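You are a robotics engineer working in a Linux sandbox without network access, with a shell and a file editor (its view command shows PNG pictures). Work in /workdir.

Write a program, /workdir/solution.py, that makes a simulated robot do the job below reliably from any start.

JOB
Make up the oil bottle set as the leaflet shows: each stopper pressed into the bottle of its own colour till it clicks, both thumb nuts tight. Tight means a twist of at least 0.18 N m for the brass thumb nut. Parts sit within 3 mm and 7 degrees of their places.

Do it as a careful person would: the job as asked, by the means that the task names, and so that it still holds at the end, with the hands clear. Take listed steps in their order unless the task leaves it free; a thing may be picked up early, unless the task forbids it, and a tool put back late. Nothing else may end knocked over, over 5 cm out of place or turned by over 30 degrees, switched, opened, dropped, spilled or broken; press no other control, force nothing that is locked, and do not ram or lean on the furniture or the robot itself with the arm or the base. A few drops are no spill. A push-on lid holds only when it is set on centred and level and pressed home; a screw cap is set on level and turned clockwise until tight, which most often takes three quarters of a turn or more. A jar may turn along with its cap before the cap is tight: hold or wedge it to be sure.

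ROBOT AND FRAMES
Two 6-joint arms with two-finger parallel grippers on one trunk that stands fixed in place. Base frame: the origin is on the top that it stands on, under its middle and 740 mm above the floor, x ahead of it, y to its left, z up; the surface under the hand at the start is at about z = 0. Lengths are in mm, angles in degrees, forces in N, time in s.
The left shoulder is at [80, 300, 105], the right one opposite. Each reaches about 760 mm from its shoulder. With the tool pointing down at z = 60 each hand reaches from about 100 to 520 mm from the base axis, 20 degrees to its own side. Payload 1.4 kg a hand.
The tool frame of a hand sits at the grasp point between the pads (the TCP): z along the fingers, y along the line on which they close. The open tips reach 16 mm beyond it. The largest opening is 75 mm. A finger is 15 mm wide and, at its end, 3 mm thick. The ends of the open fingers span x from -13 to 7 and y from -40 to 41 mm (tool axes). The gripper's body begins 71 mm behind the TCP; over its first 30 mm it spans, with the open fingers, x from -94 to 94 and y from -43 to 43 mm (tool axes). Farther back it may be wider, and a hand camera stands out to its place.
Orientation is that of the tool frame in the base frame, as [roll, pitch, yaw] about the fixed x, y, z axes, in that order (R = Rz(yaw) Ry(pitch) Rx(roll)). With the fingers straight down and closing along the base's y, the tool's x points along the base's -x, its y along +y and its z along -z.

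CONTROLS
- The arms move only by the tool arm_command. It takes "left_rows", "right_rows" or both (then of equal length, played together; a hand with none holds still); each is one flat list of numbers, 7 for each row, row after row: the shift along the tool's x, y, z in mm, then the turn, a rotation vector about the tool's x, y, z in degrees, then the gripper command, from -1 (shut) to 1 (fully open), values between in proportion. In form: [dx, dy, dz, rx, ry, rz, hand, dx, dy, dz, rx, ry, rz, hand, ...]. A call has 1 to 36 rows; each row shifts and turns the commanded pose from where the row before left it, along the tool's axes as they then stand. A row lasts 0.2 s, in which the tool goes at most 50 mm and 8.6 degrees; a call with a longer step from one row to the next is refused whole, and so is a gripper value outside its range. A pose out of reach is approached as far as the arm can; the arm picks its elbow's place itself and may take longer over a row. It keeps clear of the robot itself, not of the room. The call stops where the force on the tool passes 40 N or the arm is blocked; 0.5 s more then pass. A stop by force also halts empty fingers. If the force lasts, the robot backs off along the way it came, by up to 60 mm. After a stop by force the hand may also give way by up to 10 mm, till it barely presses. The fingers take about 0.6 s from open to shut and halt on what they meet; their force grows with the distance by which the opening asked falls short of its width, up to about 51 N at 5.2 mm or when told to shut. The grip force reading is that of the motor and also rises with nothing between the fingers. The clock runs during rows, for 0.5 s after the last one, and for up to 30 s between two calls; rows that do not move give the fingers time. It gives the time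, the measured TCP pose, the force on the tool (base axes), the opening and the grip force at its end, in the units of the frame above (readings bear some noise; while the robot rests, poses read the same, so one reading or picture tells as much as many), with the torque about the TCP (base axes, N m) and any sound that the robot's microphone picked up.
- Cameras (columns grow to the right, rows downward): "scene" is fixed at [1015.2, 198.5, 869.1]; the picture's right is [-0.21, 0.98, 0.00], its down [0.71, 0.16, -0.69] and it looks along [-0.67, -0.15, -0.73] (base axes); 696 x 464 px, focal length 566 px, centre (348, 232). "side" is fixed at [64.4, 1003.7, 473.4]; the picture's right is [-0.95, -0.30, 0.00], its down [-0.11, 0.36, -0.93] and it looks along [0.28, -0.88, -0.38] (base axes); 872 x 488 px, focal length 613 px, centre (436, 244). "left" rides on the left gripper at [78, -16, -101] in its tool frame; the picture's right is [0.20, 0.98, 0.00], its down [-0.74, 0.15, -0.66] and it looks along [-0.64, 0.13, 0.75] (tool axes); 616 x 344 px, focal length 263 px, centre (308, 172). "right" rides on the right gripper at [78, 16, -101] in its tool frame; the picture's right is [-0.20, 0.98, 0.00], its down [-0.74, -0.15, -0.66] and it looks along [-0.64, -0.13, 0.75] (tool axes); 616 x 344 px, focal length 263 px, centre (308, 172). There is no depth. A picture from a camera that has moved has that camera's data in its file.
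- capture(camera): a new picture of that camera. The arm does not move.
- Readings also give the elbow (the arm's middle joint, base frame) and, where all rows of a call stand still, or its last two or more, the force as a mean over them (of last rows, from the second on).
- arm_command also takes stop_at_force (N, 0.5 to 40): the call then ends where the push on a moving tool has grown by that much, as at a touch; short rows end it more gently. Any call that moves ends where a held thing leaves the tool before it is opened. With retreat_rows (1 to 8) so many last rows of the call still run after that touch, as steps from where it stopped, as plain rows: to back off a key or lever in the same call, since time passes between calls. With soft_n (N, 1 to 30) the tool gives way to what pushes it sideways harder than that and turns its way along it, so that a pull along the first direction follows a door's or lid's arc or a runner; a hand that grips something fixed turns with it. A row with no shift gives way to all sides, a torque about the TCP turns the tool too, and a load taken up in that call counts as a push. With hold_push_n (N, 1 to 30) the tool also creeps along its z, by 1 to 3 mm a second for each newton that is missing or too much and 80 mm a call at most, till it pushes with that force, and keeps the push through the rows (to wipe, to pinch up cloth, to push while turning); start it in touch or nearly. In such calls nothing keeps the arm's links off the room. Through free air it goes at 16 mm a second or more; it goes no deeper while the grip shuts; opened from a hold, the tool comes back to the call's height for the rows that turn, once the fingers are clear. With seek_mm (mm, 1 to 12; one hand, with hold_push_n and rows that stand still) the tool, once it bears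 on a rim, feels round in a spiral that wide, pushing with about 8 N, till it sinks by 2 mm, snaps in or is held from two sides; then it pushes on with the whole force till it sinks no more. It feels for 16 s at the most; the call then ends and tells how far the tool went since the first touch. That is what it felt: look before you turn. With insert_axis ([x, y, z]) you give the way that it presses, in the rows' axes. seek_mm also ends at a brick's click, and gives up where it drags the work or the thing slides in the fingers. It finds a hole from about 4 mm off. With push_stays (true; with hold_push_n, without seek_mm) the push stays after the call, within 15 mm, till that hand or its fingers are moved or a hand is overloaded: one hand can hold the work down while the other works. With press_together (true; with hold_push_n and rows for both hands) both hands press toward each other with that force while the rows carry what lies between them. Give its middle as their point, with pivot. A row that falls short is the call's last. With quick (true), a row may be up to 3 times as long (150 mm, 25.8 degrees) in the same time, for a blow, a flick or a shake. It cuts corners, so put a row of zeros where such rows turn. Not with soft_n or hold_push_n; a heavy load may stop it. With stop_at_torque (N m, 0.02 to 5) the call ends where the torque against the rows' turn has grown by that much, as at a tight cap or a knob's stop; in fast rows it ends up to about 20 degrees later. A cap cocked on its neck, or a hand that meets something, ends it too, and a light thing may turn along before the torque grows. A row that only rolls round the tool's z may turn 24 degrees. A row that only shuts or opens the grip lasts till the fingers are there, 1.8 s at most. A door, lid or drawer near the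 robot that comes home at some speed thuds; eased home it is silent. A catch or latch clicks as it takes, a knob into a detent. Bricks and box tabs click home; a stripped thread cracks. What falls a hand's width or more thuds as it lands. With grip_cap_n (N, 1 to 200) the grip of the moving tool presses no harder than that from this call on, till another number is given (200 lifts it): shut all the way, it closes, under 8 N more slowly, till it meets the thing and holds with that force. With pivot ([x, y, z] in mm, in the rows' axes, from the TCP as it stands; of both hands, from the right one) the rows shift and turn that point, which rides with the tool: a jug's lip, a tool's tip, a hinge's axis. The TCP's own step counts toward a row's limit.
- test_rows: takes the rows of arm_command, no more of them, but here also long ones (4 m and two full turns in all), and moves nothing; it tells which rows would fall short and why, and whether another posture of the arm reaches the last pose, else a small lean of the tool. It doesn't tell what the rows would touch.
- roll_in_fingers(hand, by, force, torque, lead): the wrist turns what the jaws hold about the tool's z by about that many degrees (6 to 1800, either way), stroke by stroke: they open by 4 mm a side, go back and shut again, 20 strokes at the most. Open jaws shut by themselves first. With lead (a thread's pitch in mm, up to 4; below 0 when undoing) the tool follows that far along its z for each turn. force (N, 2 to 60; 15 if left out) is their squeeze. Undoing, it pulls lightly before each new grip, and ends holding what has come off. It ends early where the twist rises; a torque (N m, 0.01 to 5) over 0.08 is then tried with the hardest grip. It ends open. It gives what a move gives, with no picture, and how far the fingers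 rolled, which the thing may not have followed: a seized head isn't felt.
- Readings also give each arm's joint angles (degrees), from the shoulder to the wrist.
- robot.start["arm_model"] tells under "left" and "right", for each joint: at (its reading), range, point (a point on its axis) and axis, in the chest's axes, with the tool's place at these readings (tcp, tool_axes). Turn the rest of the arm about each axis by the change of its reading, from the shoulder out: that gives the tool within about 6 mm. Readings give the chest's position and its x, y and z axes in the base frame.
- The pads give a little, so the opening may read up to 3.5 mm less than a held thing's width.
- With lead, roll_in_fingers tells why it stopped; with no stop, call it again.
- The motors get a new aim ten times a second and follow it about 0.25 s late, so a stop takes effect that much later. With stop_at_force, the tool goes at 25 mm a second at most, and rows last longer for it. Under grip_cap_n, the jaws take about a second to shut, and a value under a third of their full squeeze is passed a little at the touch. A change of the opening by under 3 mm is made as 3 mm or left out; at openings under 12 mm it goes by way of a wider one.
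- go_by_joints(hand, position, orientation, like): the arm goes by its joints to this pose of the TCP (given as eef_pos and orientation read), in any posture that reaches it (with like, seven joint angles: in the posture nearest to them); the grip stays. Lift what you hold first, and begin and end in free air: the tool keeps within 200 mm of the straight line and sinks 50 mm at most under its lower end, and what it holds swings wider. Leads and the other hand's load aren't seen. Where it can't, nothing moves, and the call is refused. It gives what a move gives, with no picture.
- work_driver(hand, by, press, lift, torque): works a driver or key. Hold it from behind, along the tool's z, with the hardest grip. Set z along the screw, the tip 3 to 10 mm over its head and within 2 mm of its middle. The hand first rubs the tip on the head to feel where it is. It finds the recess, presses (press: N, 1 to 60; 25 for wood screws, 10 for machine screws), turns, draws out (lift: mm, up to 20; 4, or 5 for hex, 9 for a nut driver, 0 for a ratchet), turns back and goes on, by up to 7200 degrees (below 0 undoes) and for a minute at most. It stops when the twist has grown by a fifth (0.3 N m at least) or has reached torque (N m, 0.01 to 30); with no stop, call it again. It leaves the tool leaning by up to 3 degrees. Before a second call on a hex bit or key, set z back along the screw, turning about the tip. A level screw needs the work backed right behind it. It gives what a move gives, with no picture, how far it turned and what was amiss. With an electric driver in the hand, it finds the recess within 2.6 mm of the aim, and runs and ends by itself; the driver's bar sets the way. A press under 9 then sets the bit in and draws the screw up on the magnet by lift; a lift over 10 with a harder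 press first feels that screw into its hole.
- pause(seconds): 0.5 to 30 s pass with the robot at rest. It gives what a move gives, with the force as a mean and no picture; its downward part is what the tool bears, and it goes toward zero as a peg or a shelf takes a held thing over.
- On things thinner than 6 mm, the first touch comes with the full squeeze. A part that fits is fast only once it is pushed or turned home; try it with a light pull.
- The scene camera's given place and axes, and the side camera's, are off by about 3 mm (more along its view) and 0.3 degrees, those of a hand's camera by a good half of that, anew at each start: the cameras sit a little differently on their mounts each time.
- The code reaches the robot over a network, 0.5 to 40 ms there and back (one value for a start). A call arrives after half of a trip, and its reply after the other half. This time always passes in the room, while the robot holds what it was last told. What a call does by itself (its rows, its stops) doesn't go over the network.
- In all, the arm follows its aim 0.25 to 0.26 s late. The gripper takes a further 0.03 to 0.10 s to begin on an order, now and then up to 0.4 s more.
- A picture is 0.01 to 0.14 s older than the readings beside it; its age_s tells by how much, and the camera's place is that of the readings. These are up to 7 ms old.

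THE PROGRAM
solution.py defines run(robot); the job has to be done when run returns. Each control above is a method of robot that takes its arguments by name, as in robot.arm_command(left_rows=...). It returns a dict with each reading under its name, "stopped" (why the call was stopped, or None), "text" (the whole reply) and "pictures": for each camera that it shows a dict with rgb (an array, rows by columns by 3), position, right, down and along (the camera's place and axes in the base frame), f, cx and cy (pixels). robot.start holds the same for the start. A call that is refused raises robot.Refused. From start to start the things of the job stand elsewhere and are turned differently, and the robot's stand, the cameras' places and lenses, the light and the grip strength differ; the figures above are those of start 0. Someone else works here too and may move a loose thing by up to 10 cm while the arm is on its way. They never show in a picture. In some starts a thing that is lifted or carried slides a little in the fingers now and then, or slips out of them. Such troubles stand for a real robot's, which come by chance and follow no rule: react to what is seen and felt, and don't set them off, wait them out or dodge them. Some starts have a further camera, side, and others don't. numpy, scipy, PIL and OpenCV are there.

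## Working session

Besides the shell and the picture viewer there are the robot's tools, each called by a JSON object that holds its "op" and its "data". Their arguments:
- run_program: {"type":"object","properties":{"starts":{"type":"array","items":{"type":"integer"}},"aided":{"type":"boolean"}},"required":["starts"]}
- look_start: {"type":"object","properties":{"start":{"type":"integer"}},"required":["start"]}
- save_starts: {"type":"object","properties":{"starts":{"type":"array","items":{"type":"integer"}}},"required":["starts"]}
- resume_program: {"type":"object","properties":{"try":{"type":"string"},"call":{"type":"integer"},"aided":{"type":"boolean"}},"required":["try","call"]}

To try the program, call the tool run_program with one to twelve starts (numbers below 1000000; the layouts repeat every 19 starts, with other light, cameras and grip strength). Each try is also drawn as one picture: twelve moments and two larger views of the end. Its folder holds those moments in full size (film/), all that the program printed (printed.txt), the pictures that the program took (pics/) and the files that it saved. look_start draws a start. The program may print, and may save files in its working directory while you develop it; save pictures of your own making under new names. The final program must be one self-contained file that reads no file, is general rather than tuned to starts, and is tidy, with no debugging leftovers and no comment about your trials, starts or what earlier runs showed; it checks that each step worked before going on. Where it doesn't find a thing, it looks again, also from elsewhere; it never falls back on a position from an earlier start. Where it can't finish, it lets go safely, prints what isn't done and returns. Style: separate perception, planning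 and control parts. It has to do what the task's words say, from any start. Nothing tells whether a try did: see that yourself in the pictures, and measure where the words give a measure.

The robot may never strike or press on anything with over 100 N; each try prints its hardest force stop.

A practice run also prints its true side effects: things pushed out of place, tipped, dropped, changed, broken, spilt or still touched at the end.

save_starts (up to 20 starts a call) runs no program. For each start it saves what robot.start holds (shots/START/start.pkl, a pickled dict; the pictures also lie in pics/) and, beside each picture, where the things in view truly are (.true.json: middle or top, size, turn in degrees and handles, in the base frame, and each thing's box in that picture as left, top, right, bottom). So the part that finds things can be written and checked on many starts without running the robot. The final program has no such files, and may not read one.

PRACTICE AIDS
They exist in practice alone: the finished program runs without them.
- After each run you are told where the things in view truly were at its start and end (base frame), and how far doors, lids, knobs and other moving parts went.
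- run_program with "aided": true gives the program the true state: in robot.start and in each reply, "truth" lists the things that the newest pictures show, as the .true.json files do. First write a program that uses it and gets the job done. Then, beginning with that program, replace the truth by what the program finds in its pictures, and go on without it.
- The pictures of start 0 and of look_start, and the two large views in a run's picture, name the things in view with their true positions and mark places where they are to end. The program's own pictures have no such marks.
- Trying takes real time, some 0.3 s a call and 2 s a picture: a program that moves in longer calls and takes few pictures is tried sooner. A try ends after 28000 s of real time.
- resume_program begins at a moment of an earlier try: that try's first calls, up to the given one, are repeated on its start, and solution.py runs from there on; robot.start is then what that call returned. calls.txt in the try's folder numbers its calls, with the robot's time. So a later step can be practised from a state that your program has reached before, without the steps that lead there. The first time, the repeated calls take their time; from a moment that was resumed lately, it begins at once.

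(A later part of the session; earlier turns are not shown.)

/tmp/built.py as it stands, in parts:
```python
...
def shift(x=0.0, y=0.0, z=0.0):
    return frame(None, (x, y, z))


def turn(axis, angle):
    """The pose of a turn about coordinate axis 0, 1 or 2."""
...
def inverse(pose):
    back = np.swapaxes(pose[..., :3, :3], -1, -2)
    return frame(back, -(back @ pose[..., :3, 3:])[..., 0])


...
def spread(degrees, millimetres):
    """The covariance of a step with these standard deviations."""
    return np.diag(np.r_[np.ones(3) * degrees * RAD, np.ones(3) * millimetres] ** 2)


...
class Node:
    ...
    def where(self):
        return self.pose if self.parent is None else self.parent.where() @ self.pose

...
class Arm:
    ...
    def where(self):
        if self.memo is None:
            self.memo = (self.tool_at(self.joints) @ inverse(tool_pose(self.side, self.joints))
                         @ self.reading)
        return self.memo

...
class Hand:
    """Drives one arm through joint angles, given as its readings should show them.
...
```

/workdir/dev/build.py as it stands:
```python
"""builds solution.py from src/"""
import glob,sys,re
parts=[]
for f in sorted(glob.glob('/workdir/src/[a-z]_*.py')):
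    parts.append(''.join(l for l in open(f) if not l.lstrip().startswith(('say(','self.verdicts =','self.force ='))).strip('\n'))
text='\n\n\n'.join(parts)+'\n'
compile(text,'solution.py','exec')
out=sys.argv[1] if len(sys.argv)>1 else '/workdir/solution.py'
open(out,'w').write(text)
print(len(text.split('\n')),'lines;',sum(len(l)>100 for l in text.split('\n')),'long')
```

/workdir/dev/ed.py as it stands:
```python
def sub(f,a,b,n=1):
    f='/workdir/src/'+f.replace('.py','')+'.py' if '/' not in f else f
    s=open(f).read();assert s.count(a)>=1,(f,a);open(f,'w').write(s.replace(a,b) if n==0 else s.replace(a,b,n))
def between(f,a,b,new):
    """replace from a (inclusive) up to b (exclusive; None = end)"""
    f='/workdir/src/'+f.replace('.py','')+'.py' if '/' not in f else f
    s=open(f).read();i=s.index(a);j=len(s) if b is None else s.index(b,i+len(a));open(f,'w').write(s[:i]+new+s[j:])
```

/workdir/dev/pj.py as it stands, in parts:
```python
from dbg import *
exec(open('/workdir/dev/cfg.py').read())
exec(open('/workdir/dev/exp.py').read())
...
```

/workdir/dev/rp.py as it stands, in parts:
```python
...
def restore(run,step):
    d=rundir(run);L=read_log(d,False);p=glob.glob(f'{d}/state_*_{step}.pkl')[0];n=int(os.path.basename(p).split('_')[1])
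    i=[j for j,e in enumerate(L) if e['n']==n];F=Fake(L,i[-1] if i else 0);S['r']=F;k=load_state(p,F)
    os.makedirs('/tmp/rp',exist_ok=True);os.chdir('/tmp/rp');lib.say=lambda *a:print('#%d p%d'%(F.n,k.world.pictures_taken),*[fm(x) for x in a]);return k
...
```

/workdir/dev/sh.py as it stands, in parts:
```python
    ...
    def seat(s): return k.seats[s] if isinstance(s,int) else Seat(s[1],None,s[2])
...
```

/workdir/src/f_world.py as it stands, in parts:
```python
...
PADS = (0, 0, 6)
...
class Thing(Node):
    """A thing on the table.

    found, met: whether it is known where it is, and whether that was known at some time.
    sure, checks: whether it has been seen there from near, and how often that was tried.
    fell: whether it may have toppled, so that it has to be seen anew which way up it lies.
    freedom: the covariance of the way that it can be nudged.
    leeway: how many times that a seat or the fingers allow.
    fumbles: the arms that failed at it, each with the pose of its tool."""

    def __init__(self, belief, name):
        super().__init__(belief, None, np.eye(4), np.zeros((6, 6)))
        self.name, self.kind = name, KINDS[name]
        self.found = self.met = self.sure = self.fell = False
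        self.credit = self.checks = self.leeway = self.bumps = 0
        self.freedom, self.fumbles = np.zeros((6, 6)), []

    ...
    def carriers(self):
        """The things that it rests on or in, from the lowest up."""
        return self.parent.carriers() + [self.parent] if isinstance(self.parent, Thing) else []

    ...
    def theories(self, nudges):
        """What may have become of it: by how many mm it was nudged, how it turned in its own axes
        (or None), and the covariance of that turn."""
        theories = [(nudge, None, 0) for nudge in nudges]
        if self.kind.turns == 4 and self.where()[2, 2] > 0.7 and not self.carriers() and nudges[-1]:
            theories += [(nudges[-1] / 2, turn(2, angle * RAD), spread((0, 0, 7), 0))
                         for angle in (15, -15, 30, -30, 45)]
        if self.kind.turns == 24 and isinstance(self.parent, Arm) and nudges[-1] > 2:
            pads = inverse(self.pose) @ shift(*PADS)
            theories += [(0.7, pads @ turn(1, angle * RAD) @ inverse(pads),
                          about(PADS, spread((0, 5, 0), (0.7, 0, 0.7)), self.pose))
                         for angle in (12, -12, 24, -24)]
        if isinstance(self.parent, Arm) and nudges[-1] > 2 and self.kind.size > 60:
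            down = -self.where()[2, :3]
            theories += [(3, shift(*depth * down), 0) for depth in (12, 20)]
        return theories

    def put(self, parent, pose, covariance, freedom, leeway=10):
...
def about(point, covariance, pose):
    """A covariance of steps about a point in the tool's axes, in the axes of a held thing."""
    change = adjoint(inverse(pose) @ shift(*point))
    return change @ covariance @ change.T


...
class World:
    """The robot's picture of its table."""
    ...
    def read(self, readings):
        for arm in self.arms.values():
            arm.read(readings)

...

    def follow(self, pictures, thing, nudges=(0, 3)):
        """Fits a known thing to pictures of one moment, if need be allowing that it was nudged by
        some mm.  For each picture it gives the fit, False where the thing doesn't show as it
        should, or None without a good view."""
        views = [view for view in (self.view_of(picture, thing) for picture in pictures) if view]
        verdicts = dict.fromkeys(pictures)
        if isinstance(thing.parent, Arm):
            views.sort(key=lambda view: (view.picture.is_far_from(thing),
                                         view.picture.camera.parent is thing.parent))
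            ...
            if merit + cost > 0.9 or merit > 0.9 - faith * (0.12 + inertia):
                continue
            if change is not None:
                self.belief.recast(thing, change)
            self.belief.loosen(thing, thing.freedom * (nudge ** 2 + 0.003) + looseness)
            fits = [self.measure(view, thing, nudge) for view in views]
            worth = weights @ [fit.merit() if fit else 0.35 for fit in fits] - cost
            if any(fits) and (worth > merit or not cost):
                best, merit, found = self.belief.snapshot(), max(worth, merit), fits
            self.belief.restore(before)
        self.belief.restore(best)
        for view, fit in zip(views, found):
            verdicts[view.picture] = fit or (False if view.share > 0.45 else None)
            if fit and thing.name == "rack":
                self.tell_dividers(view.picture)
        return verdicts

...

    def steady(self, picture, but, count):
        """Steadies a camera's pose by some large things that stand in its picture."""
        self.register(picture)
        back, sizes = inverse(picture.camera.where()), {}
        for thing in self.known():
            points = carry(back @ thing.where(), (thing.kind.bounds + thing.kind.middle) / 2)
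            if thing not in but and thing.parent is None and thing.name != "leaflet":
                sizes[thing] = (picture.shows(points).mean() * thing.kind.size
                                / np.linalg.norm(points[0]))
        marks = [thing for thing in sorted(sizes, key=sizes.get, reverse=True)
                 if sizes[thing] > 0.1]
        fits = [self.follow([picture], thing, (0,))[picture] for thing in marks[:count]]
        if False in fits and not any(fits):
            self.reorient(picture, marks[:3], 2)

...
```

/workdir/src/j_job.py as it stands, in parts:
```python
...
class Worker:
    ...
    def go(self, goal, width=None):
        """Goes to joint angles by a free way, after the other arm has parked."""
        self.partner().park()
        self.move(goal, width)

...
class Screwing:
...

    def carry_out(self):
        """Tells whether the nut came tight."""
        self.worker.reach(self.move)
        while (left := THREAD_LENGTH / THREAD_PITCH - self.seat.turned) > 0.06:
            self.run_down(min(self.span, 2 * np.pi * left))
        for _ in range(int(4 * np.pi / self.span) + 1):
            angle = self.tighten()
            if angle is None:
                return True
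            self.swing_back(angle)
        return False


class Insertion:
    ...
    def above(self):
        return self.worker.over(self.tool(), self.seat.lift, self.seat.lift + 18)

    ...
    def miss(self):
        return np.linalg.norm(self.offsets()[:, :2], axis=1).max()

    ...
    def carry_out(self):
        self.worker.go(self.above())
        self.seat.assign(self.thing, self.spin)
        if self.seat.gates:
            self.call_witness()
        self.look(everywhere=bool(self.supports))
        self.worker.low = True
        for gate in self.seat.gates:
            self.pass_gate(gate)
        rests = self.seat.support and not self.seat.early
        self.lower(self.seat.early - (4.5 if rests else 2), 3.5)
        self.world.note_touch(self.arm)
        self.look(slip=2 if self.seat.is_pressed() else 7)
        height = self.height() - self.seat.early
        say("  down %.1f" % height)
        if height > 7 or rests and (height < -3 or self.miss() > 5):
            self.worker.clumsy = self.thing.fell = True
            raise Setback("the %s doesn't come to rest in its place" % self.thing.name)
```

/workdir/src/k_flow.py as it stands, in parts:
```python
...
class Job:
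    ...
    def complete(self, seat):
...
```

View /workdir/v/a.jpg

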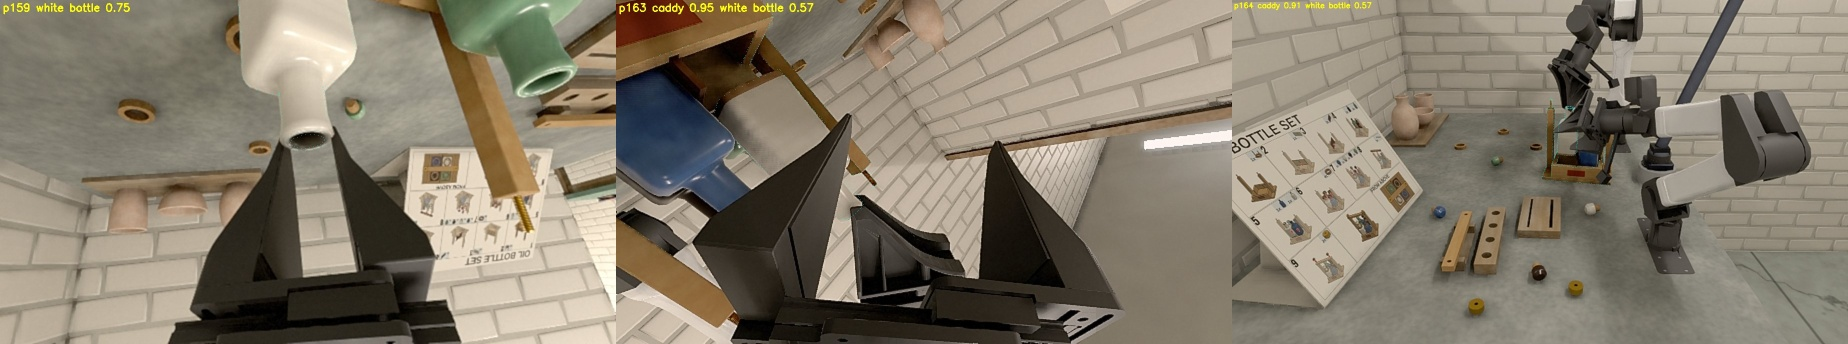

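```bash
cd /workdir && rm -rf runs/999_rp && python - <<'E'
import sys;sys.path.insert(0,'dev')
from ed import *
between('f_world','''        if self.kind.turns == 24 and isinstance(self.parent, Arm) and nudges[-1] > 2:''','''        return theories
''','''        slips = isinstance(self.parent, Arm) and nudges[-1] > 2
        if slips and self.kind.turns == 24:
            pads = inverse(self.pose) @ shift(*PADS)
            theories += [(0.7, pads @ turn(1, angle * RAD) @ inverse(pads),
                          about(PADS, spread((0, 5, 0), (0.7, 0, 0.7)), self.pose))
                         for angle in (12, -12, 24, -24)]
        elif slips:
            theories += [(3, shift(*-depth * self.where()[2, :3]), 0) for depth in (12, 20)]
''')
sub('f_world','''by how many mm it was nudged, how it turned in its own axes
        (or None), and the covariance of that turn."""''','''by how many mm it was nudged, how it turned or slid in its
        own axes (or None), and the covariance of that."""''')
sub('f_world','''if self.kind.turns == 4 and self.where()[2, 2] > 0.7 and not self.carriers() and nudges[-1]:''','''if self.kind.turns == 4 and self.where()[2, 2] > 0.7 and not self.carriers() and nudges[-1]:''')
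sub('j_job','''        if height > 7 or rests and (height < -3 or self.miss() > 5):
            self.worker.clumsy = self.thing.fell = True
''','''        if height > self.highest_rest() or rests and (height < -3 or self.miss() > 5):
            self.worker.clumsy = self.thing.fell = True
            self.thing.bumps += 2
''')
sub('j_job','''    def carry_out(self):
        self.worker.go(self.above())
''','''    def highest_rest(self):
        """How high the thing may seem when it is down.  One that keeps touching early, even on
        the bare table, has slid down in the fingers."""
        return 28 if self.seat.support is None and self.thing.bumps > 1 else 7

    def carry_out(self):
        self.worker.go(self.above())
''')
sub('f_world','''    fumbles: the arms that failed at it''','''    bumps: how often it has met something in the fingers, which may have shifted it.
    fumbles: the arms that failed at it''')
E
sed -n 10,62p src/f_world.py; grep -n "turned in the fingers" -B3 src/j_job.py; (time python dev/mock.py "[(5,1)]") 2>&1 | tail -8
```

```text
class Thing(Node):
    """A thing on the table.

    found, met: whether it is known where it is, and whether that was known at some time.
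    sure, checks: whether it has been seen there from near, and how often that was tried.
    fell: whether it may have toppled, so that it has to be seen anew which way up it lies.
    freedom: the covariance of the way that it can be nudged.
    leeway: how many times that a seat or the fingers allow.
    bumps: how often it has met something in the fingers, which may have shifted it.
    fumbles: the arms that failed at it, each with the pose of its tool."""

    def __init__(self, belief, name):
        super().__init__(belief, None, np.eye(4), np.zeros((6, 6)))
        self.name, self.kind = name, KINDS[name]
        self.found = self.met = self.sure = self.fell = False
        self.credit = self.checks = self.leeway = self.bumps = 0
        self.freedom, self.fumbles = np.zeros((6, 6)), []

    def middle(self):
        return carry(self.where(), self.kind.middle)

    def carriers(self):
        """The things that it rests on or in, from the lowest up."""
        return self.parent.carriers() + [self.parent] if isinstance(self.parent, Thing) else []

    def points(self):
        """Some points all over it, in the room."""
        return carry(self.where(), (3 * self.kind.bounds + self.kind.middle) / 4)

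    def telling(self, covariance):
        """A covariance without the spin that doesn't show on a round thing."""
        shows = np.array([1, 1, self.kind.turns < 24, 1, 1, 1])
        return covariance * np.outer(shows, shows)

    def theories(self, nudges):
        """What may have become of it: by how many mm it was nudged, how it turned or slid in its
        own axes (or None), and the covariance of that."""
        theories = [(nudge, None, 0) for nudge in nudges]
        if self.kind.turns == 4 and self.where()[2, 2] > 0.7 and not self.carriers() and nudges[-1]:
            theories += [(nudges[-1] / 2, turn(2, angle * RAD), spread((0, 0, 7), 0))
                         for angle in (15, -15, 30, -30, 45)]
        slips = isinstance(self.parent, Arm) and nudges[-1] > 2
        if slips and self.kind.turns == 24:
            pads = inverse(self.pose) @ shift(*PADS)
            theories += [(0.7, pads @ turn(1, angle * RAD) @ inverse(pads),
                          about(PADS, spread((0, 5, 0), (0.7, 0, 0.7)), self.pose))
                         for angle in (12, -12, 24, -24)]
        elif slips:
            theories += [(3, shift(*-depth * self.where()[2, :3]), 0) for depth in (12, 20)]
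        return theories

    def put(self, parent, pose, covariance, freedom, leeway=10):
        self.belief.reset(self, parent, pose, self.telling(covariance))
330-        say("   miss", step_between(self.goal(), self.thing.where()) * DEG, "F", self.arm.force)
331-        turned = np.linalg.norm(step_between(self.planned, self.tool())[:3])
332-        if self.seat.support and turned > 9 * RAD:
333:            raise Setback("the %s has turned in the fingers" % self.thing.name)
(5, 1) ok 83s 29min moves 19 worst 15 

real	1m23.079s
user	1m20.847s
sys	0m2.215s
```

```bash
cd /workdir && cat > /tmp/t18.py <<'E'
import sys;sys.path.insert(0,'/workdir/dev')
from rp import *
import inspect,textwrap,dbg
src=open('/workdir/src/f_world.py').read();i=src.index('    def follow(');j=src.index('    def steady(')
code=textwrap.dedent(src[i:j]).replace("            best, merit, found = self","            if isinstance(thing.parent,Arm) and cost and (worth<0.5 or change is not None and abs(change[:3,3]).max()>8 and thing.kind.turns<24): print('  !!',thing.name,'p%d'%self.pictures_taken,nudge,None if change is None else round(change[2,3]),[f and (round(float(f.matched),2),round(f.surprise)) for f in fits],'cost %.2f worth %.3f prev %.3f'%(cost,worth,merit),flush=True)\n            best, merit, found = self")
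assert '!!' in code
exec(code,lib.__dict__);World.follow=lib.follow;World.look=dbg._look
Hand.distance_to=lambda s,j:0
for run in sys.argv[1].split(','):
  for step in eval(sys.argv[2]):
    try:
        k=restore(run,step);lib.say=lambda *a:None
        k.complete(k.seats[int(step)]);print(run,step,'ok',flush=True)
    except BaseException as e: print(run,step,'x',repr(e)[:70],flush=True)
E
(timeout 330 python /tmp/t18.py 050_start1025,050_start1028,050_start1030 "[0,1,2,3,4,5,6,10,14,15]" > /tmp/r1.txt 2>&1 &) ; timeout 330 python /tmp/t18.py 050_start1026,050_start1029,049_start1022 "[0,1,2,3,4,5,7,11,14,16]" > /tmp/r2.txt 2>&1; sleep 2; cat /tmp/r1.txt /tmp/r2.txt | grep -v " ok"; cat /tmp/r1.txt /tmp/r2.txt | grep -c " ok"
```

```text
050_start1025 10 x Setback("that is out of the right arm's reach")
  !! green stopper p267 0.7 0 [(0.55, 4), (0.75, 3), None] cost 0.10 worth 0.461 prev 0.436
050_start1026 11 x Setback('the green stopper has turned in the fingers')
049_start1022 0 x AttributeError("'World' object has no attribute 'dividers_told'")
47
```

```bash
cd /workdir && d=$(ls -d runs/041* | head -1); ls $d; ls $d/pics | head -5; ls $d/pics | wc -l; sed -n 1,6p $d/calls.txt | cut -c1-400; cat $d/pics/$(ls $d/pics | grep json | sed -n 20p); du -sh runs; df -h /workdir | tail -1
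```

```text
calls.txt
film
film.png
pics
printed.txt
solution.py
000_left.json
000_left.png
000_right.json
000_right.png
000_scene.json
646
1 4.0 s arm_command
2 7.7 s arm_command
3 7.8 s capture
4 11.2 s capture
5 18.2 s arm_command
6 18.3 s capture
{"position": [158.2, -264.1, 259.6], "right": [-0.0478, 0.9989, -0.0023], "down": [0.666, 0.0335, 0.7453], "along": [0.7445, 0.0341, -0.6667], "f": 263.4, "cx": 308.0, "cy": 172.0, "age_s": 0.034}28G	runs
/dev/vda        252G   29G   53G  36% /
```

```bash
cd /workdir && python dev/build.py /tmp/solution_now.py && cat solution.py
```

```text
3323 lines; 0 long
import sys; sys.path.insert(0,'/workdir/dev')
from pj import run
```

{"op": "run_program", "data": {"starts": [1027,1031,1032,1033,1034,1035]}}

```text
start 1027: the program ran to its end; ended at 2304 s after 1167 calls; force stops 0; side effects: none; picture: runs/051_start1027/film.png
truly, at the start (base frame, mm): oak caddy middle [449.0, 47.0, 105.0], turned 180.0 degrees; pale divider middle [290.0, 213.0, 34.0], turned -92.0 degrees; dark divider middle [338.0, 211.0, 34.0], turned -92.0 degrees; oak handle middle [477.0, 329.0, 29.0], turned -90.0 degrees; green oil bottle middle [329.0, -78.0, 64.0], turned 164.0 degrees; cork drip collar middle [333.0, -237.0, 6.0], turned -26.0 degrees; black oil bottle middle [521.0, -149.0, 64.0], turned -83.0 degrees; cork drip collar middle [583.0, -237.0, 6.0], turned 54.0 degrees; white oil bottle middle [256.0, -205.0, 64.0], turned 153.0 degrees; cork drip collar middle [179.0, -417.0, 6.0], turned -61.0 degrees; blue oil bottle middle [281.0, -339.0, 64.0], turned 158.0 degrees; cork drip collar middle [455.0, -387.0, 6.0], turned -37.0 degrees; brass thumb nut middle [252.0, 451.0, 8.0], turned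 -120.0 degrees; brass thumb nut middle [417.0, 497.0, 8.0], turned -14.0 degrees; green stopper middle [447.0, -100.0, 14.0], turned -51.0 degrees; black stopper middle [317.0, 410.0, 14.0], turned -175.0 degrees
truly, at the end (base frame, mm): oak caddy middle [212.0, 20.0, 105.0], turned 139.0 degrees; pale divider middle [211.0, 20.0, 38.0], turned -42.0 degrees; dark divider middle [212.0, 20.0, 38.0], turned -131.0 degrees; oak handle middle [212.0, 20.0, 191.0], turned 139.0 degrees; green oil bottle middle [214.0, -24.0, 74.0], turned 139.0 degrees; cork drip collar middle [215.0, -24.0, 106.0], turned -6.0 degrees; black oil bottle middle [169.0, 16.0, 74.0], turned 50.0 degrees; cork drip collar middle [210.0, 64.0, 106.0], turned 101.0 degrees; white oil bottle middle [253.0, 20.0, 74.0], turned -132.0 degrees; cork drip collar middle [254.0, 22.0, 106.0], turned -107.0 degrees; blue oil bottle middle [209.0, 63.0, 74.0], turned -131.0 degrees; cork drip collar middle [171.0, 17.0, 106.0], turned 146.0 degrees; brass thumb nut middle [273.0, -34.0, 205.0], turned 117.0 degrees; brass thumb nut middle [150.0, 75.0, 205.0], turned 157.0 degrees; green stopper middle [214.0, -24.0, 140.0], turned 139.0 degrees; black stopper middle [169.0, 16.0, 140.0], turned 34.0 degrees
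The set is made up.

start 1031: the program ran to its end; ended at 2197 s after 1125 calls; force stops 0; side effects: none; picture: runs/051_start1031/film.png
truly, at the start (base frame, mm): oak caddy middle [308.0, 50.0, 105.0], turned -91.0 degrees; pale divider middle [300.0, 248.0, 34.0], turned -92.0 degrees; dark divider middle [348.0, 246.0, 34.0], turned -92.0 degrees; oak handle middle [495.0, 280.0, 29.0], turned -90.0 degrees; green oil bottle middle [159.0, 89.0, 64.0], turned 11.0 degrees; cork drip collar middle [560.0, 55.0, 6.0], turned -155.0 degrees; black oil bottle middle [122.0, -127.0, 64.0], turned -27.0 degrees; cork drip collar middle [450.0, -315.0, 6.0], turned -20.0 degrees; white oil bottle middle [448.0, -110.0, 64.0], turned 109.0 degrees; cork drip collar middle [362.0, -137.0, 6.0], turned -76.0 degrees; blue oil bottle middle [438.0, -239.0, 64.0], turned -170.0 degrees; cork drip collar middle [310.0, -277.0, 6.0], turned 139.0 degrees; brass thumb nut middle [523.0, 424.0, 8.0], turned 71.0 degrees; brass thumb nut middle [193.0, 195.0, 8.0], turned -66.0 degrees; green stopper middle [160.0, 364.0, 13.0], turned 76.0 degrees; black stopper middle [346.0, 362.0, 14.0], turned -39.0 degrees
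truly, at the end (base frame, mm): oak caddy middle [306.0, 52.0, 105.0], turned -93.0 degrees; pale divider middle [306.0, 52.0, 38.0], turned -93.0 degrees; dark divider middle [306.0, 51.0, 38.0], turned 177.0 degrees; oak handle middle [306.0, 53.0, 191.0], turned -93.0 degrees; green oil bottle middle [339.0, 81.0, 74.0], turned -5.0 degrees; cork drip collar middle [279.0, 84.0, 106.0], turned -168.0 degrees; black oil bottle middle [336.0, 20.0, 74.0], turned -2.0 degrees; cork drip collar middle [336.0, 21.0, 107.0], turned -38.0 degrees; white oil bottle middle [279.0, 84.0, 74.0], turned 88.0 degrees; cork drip collar middle [338.0, 80.0, 106.0], turned -129.0 degrees; blue oil bottle middle [276.0, 22.0, 74.0], turned -94.0 degrees; cork drip collar middle [277.0, 22.0, 107.0], turned 57.0 degrees; brass thumb nut middle [302.0, -30.0, 205.0], turned -9.0 degrees; brass thumb nut middle [311.0, 133.0, 205.0], turned 18.0 degrees; green stopper middle [339.0, 81.0, 140.0], turned -144.0 degrees; white stopper middle [279.0, 84.0, 140.0], turned 168.0 degrees
Setback: the right arm was stopped in row 9 (right hand): the held thing left the tool; the commanded pose is now the measured one
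The set is made up.

start 1032: the program ran to its end; ended at 2679 s after 1344 calls; force stops 0; side effects: none; picture: runs/051_start1032/film.png
truly, at the start (base frame, mm): oak caddy middle [396.0, 256.0, 105.0], turned -89.0 degrees; pale divider middle [289.0, 471.0, 34.0], turned -92.0 degrees; dark divider middle [337.0, 470.0, 34.0], turned -92.0 degrees; oak handle middle [494.0, 514.0, 29.0], turned -74.0 degrees; green oil bottle middle [392.0, 5.0, 64.0], turned -141.0 degrees; cork drip collar middle [180.0, 230.0, 6.0], turned -83.0 degrees; black oil bottle middle [367.0, -123.0, 64.0], turned 115.0 degrees; cork drip collar middle [523.0, 98.0, 6.0], turned 54.0 degrees; white oil bottle middle [174.0, -81.0, 64.0], turned 91.0 degrees; cork drip collar middle [477.0, 20.0, 6.0], turned -26.0 degrees; blue oil bottle middle [280.0, -18.0, 64.0], turned -85.0 degrees; cork drip collar middle [508.0, -128.0, 6.0], turned 71.0 degrees; brass thumb nut middle [164.0, 476.0, 8.0], turned -62.0 degrees; brass thumb nut middle [516.0, 652.0, 8.0], turned 125.0 degrees; green stopper middle [225.0, 301.0, 13.0], turned -146.0 degrees; black stopper middle [546.0, 271.0, 14.0], turned -159.0 degrees
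truly, at the end (base frame, mm): oak caddy middle [217.0, 57.0, 105.0], turned 178.0 degrees; pale divider middle [217.0, 57.0, 38.0], turned 178.0 degrees; dark divider middle [217.0, 57.0, 38.0], turned 88.0 degrees; oak handle middle [216.0, 56.0, 191.0], turned 178.0 degrees; green oil bottle middle [248.0, 24.0, 74.0], turned 178.0 degrees; cork drip collar middle [190.0, 28.0, 106.0], turned -55.0 degrees; black oil bottle middle [188.0, 28.0, 74.0], turned -93.0 degrees; cork drip collar middle [189.0, 89.0, 106.0], turned 83.0 degrees; white oil bottle middle [248.0, 87.0, 74.0], turned 88.0 degrees; cork drip collar middle [248.0, 86.0, 107.0], turned -164.0 degrees; blue oil bottle middle [188.0, 88.0, 74.0], turned -91.0 degrees; cork drip collar middle [247.0, 25.0, 106.0], turned -126.0 degrees; brass thumb nut middle [299.0, 54.0, 205.0], turned -36.0 degrees; brass thumb nut middle [135.0, 60.0, 205.0], turned -100.0 degrees; green stopper middle [248.0, 24.0, 140.0], turned 114.0 degrees; black stopper middle [188.0, 28.0, 140.0], turned 97.0 degrees
The set is made up.

start 1033: the program ran to its end; ended at 2402 s after 1232 calls; force stops 0; side effects: none; picture: runs/051_start1033/film.png
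truly, at the start (base frame, mm): oak caddy middle [402.0, -244.0, 105.0], turned -151.0 degrees; pale divider middle [296.0, -16.0, 34.0], turned -90.0 degrees; dark divider middle [344.0, -16.0, 34.0], turned -90.0 degrees; oak handle middle [495.0, 37.0, 29.0], turned -110.0 degrees; green oil bottle middle [633.0, -351.0, 64.0], turned -36.0 degrees; cork drip collar middle [415.0, -578.0, 6.0], turned -139.0 degrees; black oil bottle middle [191.0, -661.0, 64.0], turned -106.0 degrees; cork drip collar middle [213.0, -361.0, 6.0], turned 26.0 degrees; white oil bottle middle [323.0, -571.0, 64.0], turned 108.0 degrees; cork drip collar middle [92.0, -472.0, 6.0], turned 23.0 degrees; blue oil bottle middle [316.0, -478.0, 64.0], turned 70.0 degrees; cork drip collar middle [553.0, -563.0, 6.0], turned 52.0 degrees; brass thumb nut middle [225.0, -172.0, 8.0], turned -146.0 degrees; brass thumb nut middle [144.0, 129.0, 8.0], turned 119.0 degrees; green stopper middle [264.0, 124.0, 14.0], turned 138.0 degrees; black stopper middle [396.0, 146.0, 14.0], turned -105.0 degrees
truly, at the end (base frame, mm): oak caddy middle [401.0, -242.0, 105.0], turned -153.0 degrees; pale divider middle [401.0, -242.0, 38.0], turned -153.0 degrees; dark divider middle [401.0, -242.0, 38.0], turned 117.0 degrees; oak handle middle [401.0, -243.0, 191.0], turned -153.0 degrees; green oil bottle middle [442.0, -256.0, 74.0], turned 24.0 degrees; cork drip collar middle [443.0, -254.0, 106.0], turned -112.0 degrees; black oil bottle middle [389.0, -283.0, 74.0], turned -64.0 degrees; cork drip collar middle [364.0, -228.0, 106.0], turned 125.0 degrees; white oil bottle middle [416.0, -203.0, 74.0], turned 26.0 degrees; cork drip collar middle [390.0, -281.0, 106.0], turned -132.0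 degrees; blue oil bottle middle [363.0, -228.0, 74.0], turned 114.0 degrees; cork drip collar middle [417.0, -203.0, 106.0], turned -28.0 degrees; brass thumb nut middle [328.0, -279.0, 205.0], turned 90.0 degrees; brass thumb nut middle [474.0, -206.0, 205.0], turned 6.0 degrees; green stopper middle [442.0, -256.0, 140.0], turned 101.0 degrees; black stopper middle [389.0, -283.0, 140.0], turned -149.0 degrees
The set is made up.

start 1034: the program ran to its end; ended at 2621 s after 1302 calls; force stops 0; side effects: none; picture: runs/051_start1034/film.png
truly, at the start (base frame, mm): oak caddy middle [379.0, 131.0, 105.0], turned -161.0 degrees; pale divider middle [245.0, 350.0, 34.0], turned -84.0 degrees; dark divider middle [293.0, 355.0, 34.0], turned -84.0 degrees; oak handle middle [500.0, 348.0, 29.0], turned -82.0 degrees; green oil bottle middle [300.0, -339.0, 64.0], turned -130.0 degrees; cork drip collar middle [378.0, -236.0, 6.0], turned -69.0 degrees; black oil bottle middle [356.0, -145.0, 64.0], turned 56.0 degrees; cork drip collar middle [516.0, -219.0, 6.0], turned 119.0 degrees; white oil bottle middle [206.0, -210.0, 64.0], turned 179.0 degrees; cork drip collar middle [532.0, -70.0, 6.0], turned -34.0 degrees; blue oil bottle middle [120.0, 14.0, 64.0], turned -5.0 degrees; cork drip collar middle [400.0, -16.0, 6.0], turned -155.0 degrees; brass thumb nut middle [192.0, 152.0, 8.0], turned -74.0 degrees; brass thumb nut middle [310.0, 477.0, 8.0], turned 66.0 degrees; green stopper middle [421.0, 559.0, 14.0], turned -72.0 degrees; black stopper middle [280.0, 528.0, 14.0], turned -22.0 degrees
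truly, at the end (base frame, mm): oak caddy middle [251.0, 3.0, 105.0], turned 82.0 degrees; pale divider middle [251.0, 3.0, 38.0], turned 82.0 degrees; dark divider middle [251.0, 3.0, 38.0], turned 172.0 degrees; oak handle middle [251.0, 3.0, 191.0], turned -98.0 degrees; green oil bottle middle [217.0, -22.0, 74.0], turned -8.0 degrees; cork drip collar middle [227.0, 37.0, 107.0], turned -2.0 degrees; black oil bottle middle [228.0, 37.0, 74.0], turned 82.0 degrees; cork drip collar middle [216.0, -22.0, 107.0], turned 22.0 degrees; white oil bottle middle [277.0, -30.0, 74.0], turned 169.0 degrees; cork drip collar middle [277.0, -29.0, 106.0], turned 17.0 degrees; blue oil bottle middle [285.0, 27.0, 74.0], turned -9.0 degrees; cork drip collar middle [285.0, 27.0, 107.0], turned -177.0 degrees; brass thumb nut middle [239.0, -78.0, 205.0], turned 143.0 degrees; brass thumb nut middle [262.0, 85.0, 205.0], turned -51.0 degrees; green stopper middle [217.0, -22.0, 140.0], turned 71.0 degrees; black stopper middle [228.0, 37.0, 140.0], turned 128.0 degrees
Setback: the white stopper has turned in the fingers
The set is made up.

start 1035: the program ran to its end; ended at 2448 s after 1243 calls; force stops 0; side effects: none; picture: runs/051_start1035/film.png
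truly, at the start (base frame, mm): oak caddy middle [284.0, 49.0, 105.0], turned 43.0 degrees; pale divider middle [231.0, 265.0, 34.0], turned -90.0 degrees; dark divider middle [279.0, 265.0, 34.0], turned -90.0 degrees; oak handle middle [463.0, 258.0, 29.0], turned -87.0 degrees; green oil bottle middle [456.0, 107.0, 64.0], turned -52.0 degrees; cork drip collar middle [551.0, -53.0, 6.0], turned 162.0 degrees; black oil bottle middle [478.0, -34.0, 64.0], turned -20.0 degrees; cork drip collar middle [194.0, -281.0, 6.0], turned 102.0 degrees; white oil bottle middle [435.0, -265.0, 64.0], turned -133.0 degrees; cork drip collar middle [317.0, -194.0, 6.0], turned 128.0 degrees; blue oil bottle middle [430.0, -411.0, 64.0], turned -9.0 degrees; cork drip collar middle [141.0, -119.0, 6.0], turned 137.0 degrees; brass thumb nut middle [83.0, 173.0, 8.0], turned -113.0 degrees; brass thumb nut middle [141.0, 380.0, 8.0], turned -177.0 degrees; green stopper middle [320.0, 329.0, 14.0], turned 155.0 degrees; black stopper middle [452.0, 462.0, 14.0], turned -41.0 degrees
truly, at the end (base frame, mm): oak caddy middle [278.0, 2.0, 105.0], turned 89.0 degrees; pale divider middle [279.0, 2.0, 38.0], turned 89.0 degrees; dark divider middle [279.0, 2.0, 38.0], turned -1.0 degrees; oak handle middle [279.0, 1.0, 191.0], turned -91.0 degrees; green oil bottle middle [250.0, -28.0, 74.0], turned -91.0 degrees; cork drip collar middle [308.0, -28.0, 106.0], turned 86.0 degrees; black oil bottle middle [250.0, 32.0, 74.0], turned 3.0 degrees; cork drip collar middle [250.0, 32.0, 107.0], turned -168.0 degrees; white oil bottle middle [309.0, -28.0, 74.0], turned -91.0 degrees; cork drip collar middle [249.0, -28.0, 106.0], turned 126.0 degrees; blue oil bottle middle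 [309.0, 32.0, 74.0], turned 87.0 degrees; cork drip collar middle [310.0, 33.0, 106.0], turned 141.0 degrees; brass thumb nut middle [277.0, -80.0, 205.0], turned -28.0 degrees; brass thumb nut middle [280.0, 84.0, 205.0], turned 180.0 degrees; green stopper middle [250.0, -28.0, 140.0], turned -102.0 degrees; white stopper middle [309.0, -28.0, 140.0], turned 169.0 degrees
Setback: the collar isn't where it was
Setback: the left hand doesn't get to the green stopper
The set is made up.
```

```bash
cd /workdir && cat solution.py | head -3 && ls runs | tail -8 && python dev/build.py && wc -l solution.py && python -m py_compile solution.py && grep -n "say(\|probe\|DEG\|verdicts =\|open(\|pickle\|/workdir\|truth\|TODO\|start [0-9]" solution.py
```

```text
import sys; sys.path.insert(0,'/workdir/dev')
from pj import run
050_start1029
050_start1030
051_start1027
051_start1031
051_start1032
051_start1033
051_start1034
051_start1035
3323 lines; 0 long
3322 solution.py
1337:        """Brings a poorly known camera pose near the truth by all known things at once."""
1395:        verdicts = dict.fromkeys(pictures)
1483:        self.pictures, verdicts = [self.photograph(name) for name in names], {}
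```

View /workdir/runs/051_start1027/film.png

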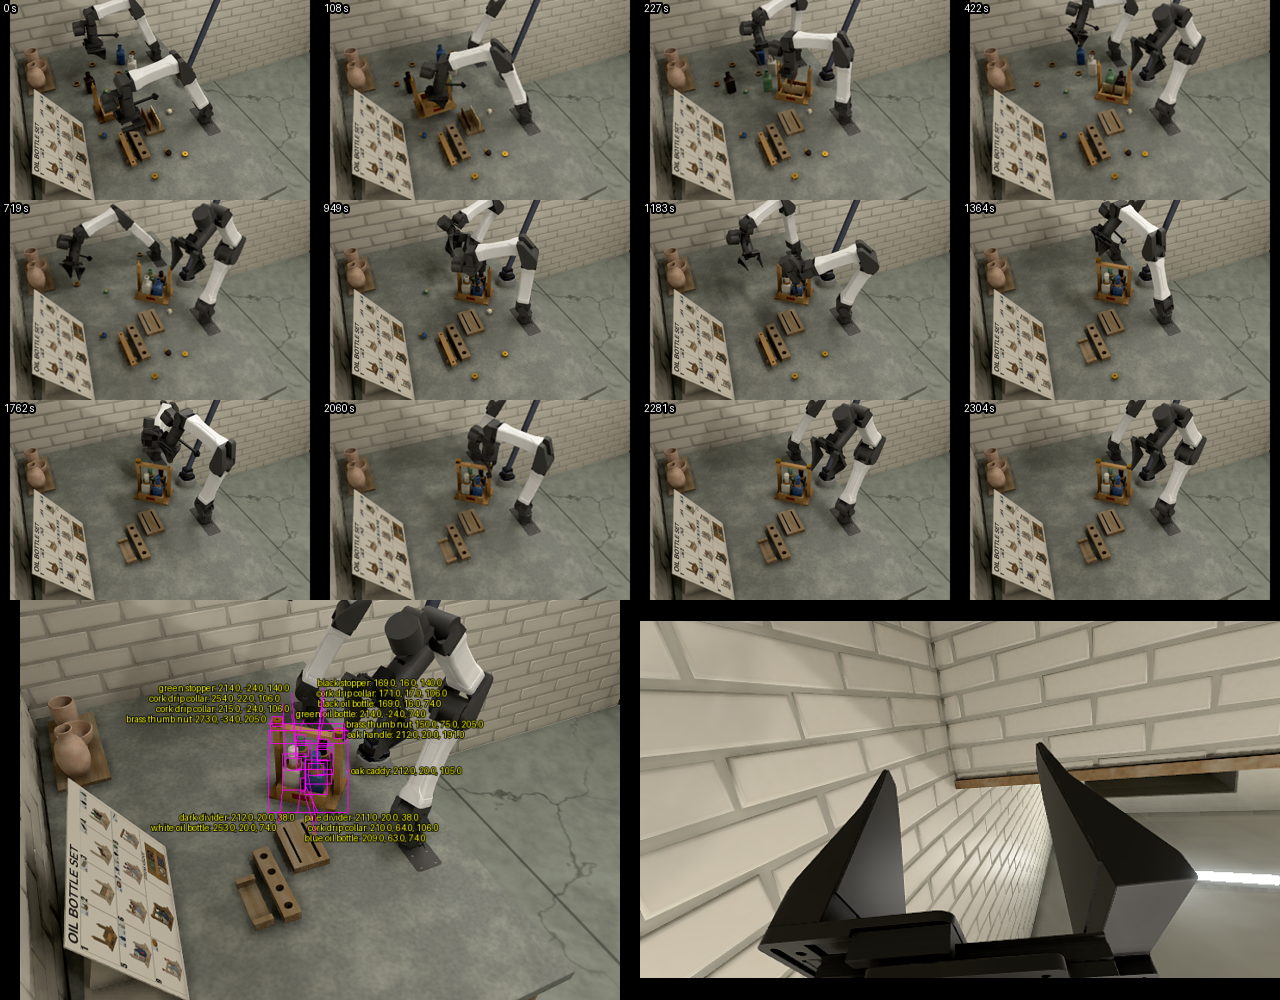

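```bash
cd /workdir && cp solution.py /tmp/solution_final.py; for d in runs/051* runs/041*; do echo $d $(stat -c '%y' $d/solution.py $d/film.png | cut -c12-19) $(tail -1 $d/say.txt 2>/dev/null | cut -d' ' -f1); done; pgrep -af python | head; sed -n 1,30p solution.py
```

```text
runs/051_start1027 03:47:46 00:00:00 2797
runs/051_start1031 03:47:47 00:00:00 2587
runs/051_start1032 03:47:54 00:00:00 3772
runs/051_start1033 03:47:47 00:00:00 2975
runs/051_start1034 03:47:45 00:00:00 3318
runs/051_start1035 03:47:55 00:00:00 2878
runs/041_start1000 17:59:53 00:00:00
runs/041_start1001 17:59:54 00:00:00
runs/041_start1002 17:59:54 00:00:00
runs/041_start1003 17:59:54 00:00:00
"""Makes up the oil bottle set."""
import collections
import contextlib
import functools
import itertools

import cv2
import numpy as np
from scipy.linalg import block_diag
from scipy.sparse.csgraph import dijkstra
from scipy.spatial import ConvexHull
from scipy.spatial.distance import cdist
from scipy.spatial.transform import Rotation

# ======================================================================
# Geometry
# ======================================================================
RAD = np.pi / 180
UP = np.array([0.0, 0.0, 1.0])


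def unit(v):
    v = np.asarray(v, float)
    return v / np.maximum(np.linalg.norm(v, axis=-1, keepdims=True), 1e-12)


def dot(a, b):
    return (a * b).sum(-1)
```

```bash
cd /workdir && for d in runs/04[0-9]* runs/050*; do s=$(stat -c '%Y' $d/solution.py); e=$(find $d -type f -printf '%T@\n' | sort -n | tail -1 | cut -d. -f1); echo "$d $(date -d @$s +%H:%M) $(( (e-s)/60 ))min calls $(wc -l < $d/calls.txt) say $(tail -1 $d/say.txt 2>/dev/null | cut -d' ' -f1)"; done; nproc; free -m | head -2
```

```text
runs/040_start44 17:37 1min calls 27 say 72
runs/040_start45 17:36 1min calls 34 say 77
runs/040_start46 17:37 1min calls 27 say 62
runs/040_start47 17:36 1min calls 33 say 71
runs/040_start48 17:37 1min calls 46 say 102
runs/040_start49 17:36 1min calls 33 say 83
runs/040_start50 17:36 1min calls 25 say 66
runs/040_start51 17:37 1min calls 34 say 84
runs/040_start52 17:37 1min calls 48 say 110
runs/040_start53 17:37 1min calls 28 say 68
runs/040_start54 17:37 1min calls 38 say 80
runs/040_start55 17:37 1min calls 43 say 94
runs/041_start1000 17:59 18min calls 717 say 
runs/041_start1001 17:59 46min calls 1242 say 
runs/041_start1002 17:59 20min calls 773 say 
runs/041_start1003 17:59 42min calls 1222 say 
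runs/042_start1000 20:27 0min calls 18 say 32
runs/042_start1002 20:27 0min calls 29 say 42
runs/043_start1000 20:28 1min calls 68 say 91
runs/044_start1000 20:43 1min calls 61 say 93
runs/044_start1002 20:43 2min calls 91 say 128
runs/045_start1000 20:47 2min calls 93 say 134
runs/046_start1004 21:29 44min calls 1255 say 2657
runs/046_start1005 21:29 25min calls 856 say 1537
runs/046_start1006 21:29 46min calls 1234 say 2778
runs/046_start1007 21:29 37min calls 1166 say 2258
runs/046_start1008 21:29 38min calls 1177 say 2325
runs/046_start1009 21:29 37min calls 1124 say 2243
runs/046_start1010 21:29 20min calls 708 say 1251
runs/046_start1011 21:29 38min calls 1137 say 2313
runs/047_start1005 22:47 39min calls 1359 say 2349
runs/047_start1010 22:47 38min calls 1367 say 2318
runs/047_start1012 22:47 36min calls 1143 say 2194
runs/047_start1013 22:48 60min calls 1822 say 3637
runs/047_start1014 22:48 42min calls 1265 say 2545
runs/047_start1015 22:47 37min calls 1257 say 2246
runs/047_start1016 22:48 37min calls 1243 say 2264
runs/047_start1017 22:48 43min calls 1343 say 2590
runs/048_start1005 00:28 42min calls 1204 say 2563
runs/048_start1010 00:28 45min calls 1254 say 2720
runs/048_start1013 00:28 26min calls 870 say 1594
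runs/048_start1018 00:28 47min calls 1240 say 2848
runs/049_start1019 01:21 42min calls 1234 say 2535
runs/049_start1020 01:20 58min calls 1356 say 3500
runs/049_start1021 01:21 10min calls 317 say 626
runs/049_start1022 01:20 37min calls 1155 say 2239
runs/049_start1023 01:20 39min calls 1215 say 2374
runs/049_start1024 01:20 38min calls 1143 say 2303
runs/050_start1021 02:29 51min calls 1174 say 3070
runs/050_start1025 02:29 48min calls 1121 say 2883
runs/050_start1026 02:29 52min calls 1237 say 3160
runs/050_start1027 02:29 21min calls 527 say 1277
runs/050_start1028 02:29 47min calls 1132 say 2862
runs/050_start1029 02:29 56min calls 1162 say 3406
runs/050_start1030 02:29 55min calls 1181 say 3354
2
               total        used        free      shared  buff/cache   available
Mem:            3984         396        3584          13         250        3588
```

{"op": "run_program", "data": {"starts": [1036,1037]}}

```text
start 1036: the program ran to its end; ended at 2243 s after 1137 calls; force stops 0; side effects: none; picture: runs/052_start1036/film.png
truly, at the start (base frame, mm): oak caddy middle [212.0, -52.0, 105.0], turned -73.0 degrees; pale divider middle [190.0, 197.0, 34.0], turned -95.0 degrees; dark divider middle [238.0, 193.0, 34.0], turned -95.0 degrees; oak handle middle [393.0, 252.0, 29.0], turned -90.0 degrees; green oil bottle middle [366.0, -87.0, 64.0], turned 76.0 degrees; cork drip collar middle [145.0, -285.0, 6.0], turned -11.0 degrees; black oil bottle middle [269.0, -411.0, 64.0], turned -71.0 degrees; cork drip collar middle [110.0, -410.0, 6.0], turned 66.0 degrees; white oil bottle middle [466.0, -425.0, 64.0], turned 130.0 degrees; cork drip collar middle [427.0, -311.0, 6.0], turned 81.0 degrees; blue oil bottle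 middle [212.0, -512.0, 64.0], turned -159.0 degrees; cork drip collar middle [228.0, -257.0, 6.0], turned -8.0 degrees; brass thumb nut middle [384.0, 63.0, 8.0], turned -36.0 degrees; brass thumb nut middle [-36.0, 295.0, 8.0], turned -9.0 degrees; green stopper middle [235.0, 326.0, 14.0], turned -12.0 degrees; black stopper middle [483.0, 273.0, 14.0], turned -31.0 degrees
truly, at the end (base frame, mm): oak caddy middle [211.0, -70.0, 105.0], turned -12.0 degrees; pale divider middle [212.0, -69.0, 38.0], turned -12.0 degrees; dark divider middle [212.0, -69.0, 38.0], turned -102.0 degrees; oak handle middle [211.0, -70.0, 191.0], turned -13.0 degrees; green oil bottle middle [189.0, -33.0, 74.0], turned 78.0 degrees; cork drip collar middle [236.0, -104.0, 106.0], turned -38.0 degrees; black oil bottle middle [247.0, -47.0, 74.0], turned 78.0 degrees; cork drip collar middle [175.0, -90.0, 107.0], turned 70.0 degrees; white oil bottle middle [175.0, -91.0, 74.0], turned 168.0 degrees; cork drip collar middle [247.0, -46.0, 106.0], turned -141.0 degrees; blue oil bottle middle [235.0, -104.0, 74.0], turned 76.0 degrees; cork drip collar middle [190.0, -32.0, 107.0], turned 10.0 degrees; brass thumb nut middle [131.0, -52.0, 205.0], turned -61.0 degrees; brass thumb nut middle [291.0, -87.0, 205.0], turned 56.0 degrees; green stopper middle [189.0, -33.0, 140.0], turned 42.0 degrees; black stopper middle [247.0, -47.0, 140.0], turned 21.0 degrees
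The set is made up.

start 1037: the program ran to its end; ended at 2319 s after 1173 calls; force stops 0; side effects: none; picture: runs/052_start1037/film.png
truly, at the start (base frame, mm): oak caddy middle [239.0, 10.0, 105.0], turned 80.0 degrees; pale divider middle [279.0, 232.0, 34.0], turned -76.0 degrees; dark divider middle [325.0, 244.0, 34.0], turned -76.0 degrees; oak handle middle [491.0, 310.0, 29.0], turned -85.0 degrees; green oil bottle middle [237.0, -351.0, 64.0], turned -1.0 degrees; cork drip collar middle [320.0, -333.0, 6.0], turned 170.0 degrees; black oil bottle middle [376.0, -156.0, 64.0], turned 148.0 degrees; cork drip collar middle [575.0, -209.0, 6.0], turned 136.0 degrees; white oil bottle middle [394.0, -250.0, 64.0], turned -87.0 degrees; cork drip collar middle [505.0, -426.0, 6.0], turned 26.0 degrees; blue oil bottle middle [577.0, -126.0, 64.0], turned 54.0 degrees; cork drip collar middle [286.0, -227.0, 6.0], turned 158.0 degrees; brass thumb nut middle [401.0, 487.0, 8.0], turned 8.0 degrees; brass thumb nut middle [175.0, 269.0, 8.0], turned -36.0 degrees; green stopper middle [191.0, 154.0, 13.0], turned 103.0 degrees; black stopper middle [452.0, 133.0, 14.0], turned 147.0 degrees
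truly, at the end (base frame, mm): oak caddy middle [236.0, 17.0, 105.0], turned 75.0 degrees; pale divider middle [237.0, 16.0, 38.0], turned -105.0 degrees; dark divider middle [236.0, 16.0, 38.0], turned -15.0 degrees; oak handle middle [236.0, 17.0, 191.0], turned -105.0 degrees; green oil bottle middle [200.0, -6.0, 74.0], turned 75.0 degrees; cork drip collar middle [218.0, 56.0, 106.0], turned -104.0 degrees; black oil bottle middle [217.0, 54.0, 74.0], turned 163.0 degrees; cork drip collar middle [257.0, -19.0, 106.0], turned -150.0 degrees; white oil bottle middle [257.0, -20.0, 74.0], turned -15.0 degrees; cork drip collar middle [275.0, 39.0, 106.0], turned 101.0 degrees; blue oil bottle middle [275.0, 37.0, 74.0], turned 165.0 degrees; cork drip collar middle [198.0, -8.0, 106.0], turned 51.0 degrees; brass thumb nut middle [215.0, -63.0, 205.0], turned 107.0 degrees; brass thumb nut middle [257.0, 96.0, 205.0], turned -122.0 degrees; green stopper middle [200.0, -6.0, 140.0], turned 125.0 degrees; black stopper middle [217.0, 54.0, 140.0], turned -169.0 degrees
The set is made up.
```

```bash
cd /workdir && cmp solution.py runs/052_start1036/solution.py && echo same && grep -H "" runs/050_start102[89]/printed.txt runs/050_start1030/printed.txt runs/051*/printed.txt runs/052*/printed.txt | cut -c1-170; grep -n -B4 -A4 "held thing left" runs/051_start1031/say.txt | cut -c1-150 | head -24
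```

```text
same
runs/050_start1028/printed.txt:Setback: the collar isn't where it was
runs/050_start1028/printed.txt:The set is made up.
runs/050_start1029/printed.txt:The set is made up.
runs/050_start1030/printed.txt:Setback: the caddy doesn't come to rest in its place
runs/050_start1030/printed.txt:The set is made up.
runs/051_start1027/printed.txt:The set is made up.
runs/051_start1031/printed.txt:Setback: the right arm was stopped in row 9 (right hand): the held thing left the tool; the commanded pose is now the measured one
runs/051_start1031/printed.txt:The set is made up.
runs/051_start1032/printed.txt:The set is made up.
runs/051_start1033/printed.txt:The set is made up.
runs/051_start1034/printed.txt:Setback: the white stopper has turned in the fingers
runs/051_start1034/printed.txt:The set is made up.
runs/051_start1035/printed.txt:Setback: the collar isn't where it was
runs/051_start1035/printed.txt:Setback: the left hand doesn't get to the green stopper
runs/051_start1035/printed.txt:The set is made up.
runs/052_start1036/printed.txt:The set is made up.
runs/052_start1037/printed.txt:The set is made up.
51-453 #186 p90   down 0.3
52-464 #195 p93 == blue bottle right 2.2 to caddy [29.5 -30.0 9.0] hold [-42.8 5.6 159.8 -0.1 0.0 116.2]
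53-471 #203 p96   off [-0.1 -0.0 0.6] sunk 0.0
54-472 #204 p96 gripped blue bottle opening 23.4
55:474 #205 p96 stopped in row 9 (right hand): the held thing left the tool; the commanded pose is now the measured one
56:474 #206 p96 SETBACK the right arm was stopped in row 9 (right hand): the held thing left the tool; the commanded pose is now the measured one
57-495 #220 p103 == blue bottle right 4.5 to caddy [29.5 -30.0 9.0] hold [2.6 -19.9 14.8 -1.6 -0.4 115.5]
58-500 #227 p106   off [-0.7 0.4 0.7] sunk 0.0
59-501 #228 p106 gripped blue bottle opening 24.5
60-523 #238 p112    miss [-0.5 -0.4 0.2 2.2 -1.3 73.6] F [0.0 0.7 -2.4]
```

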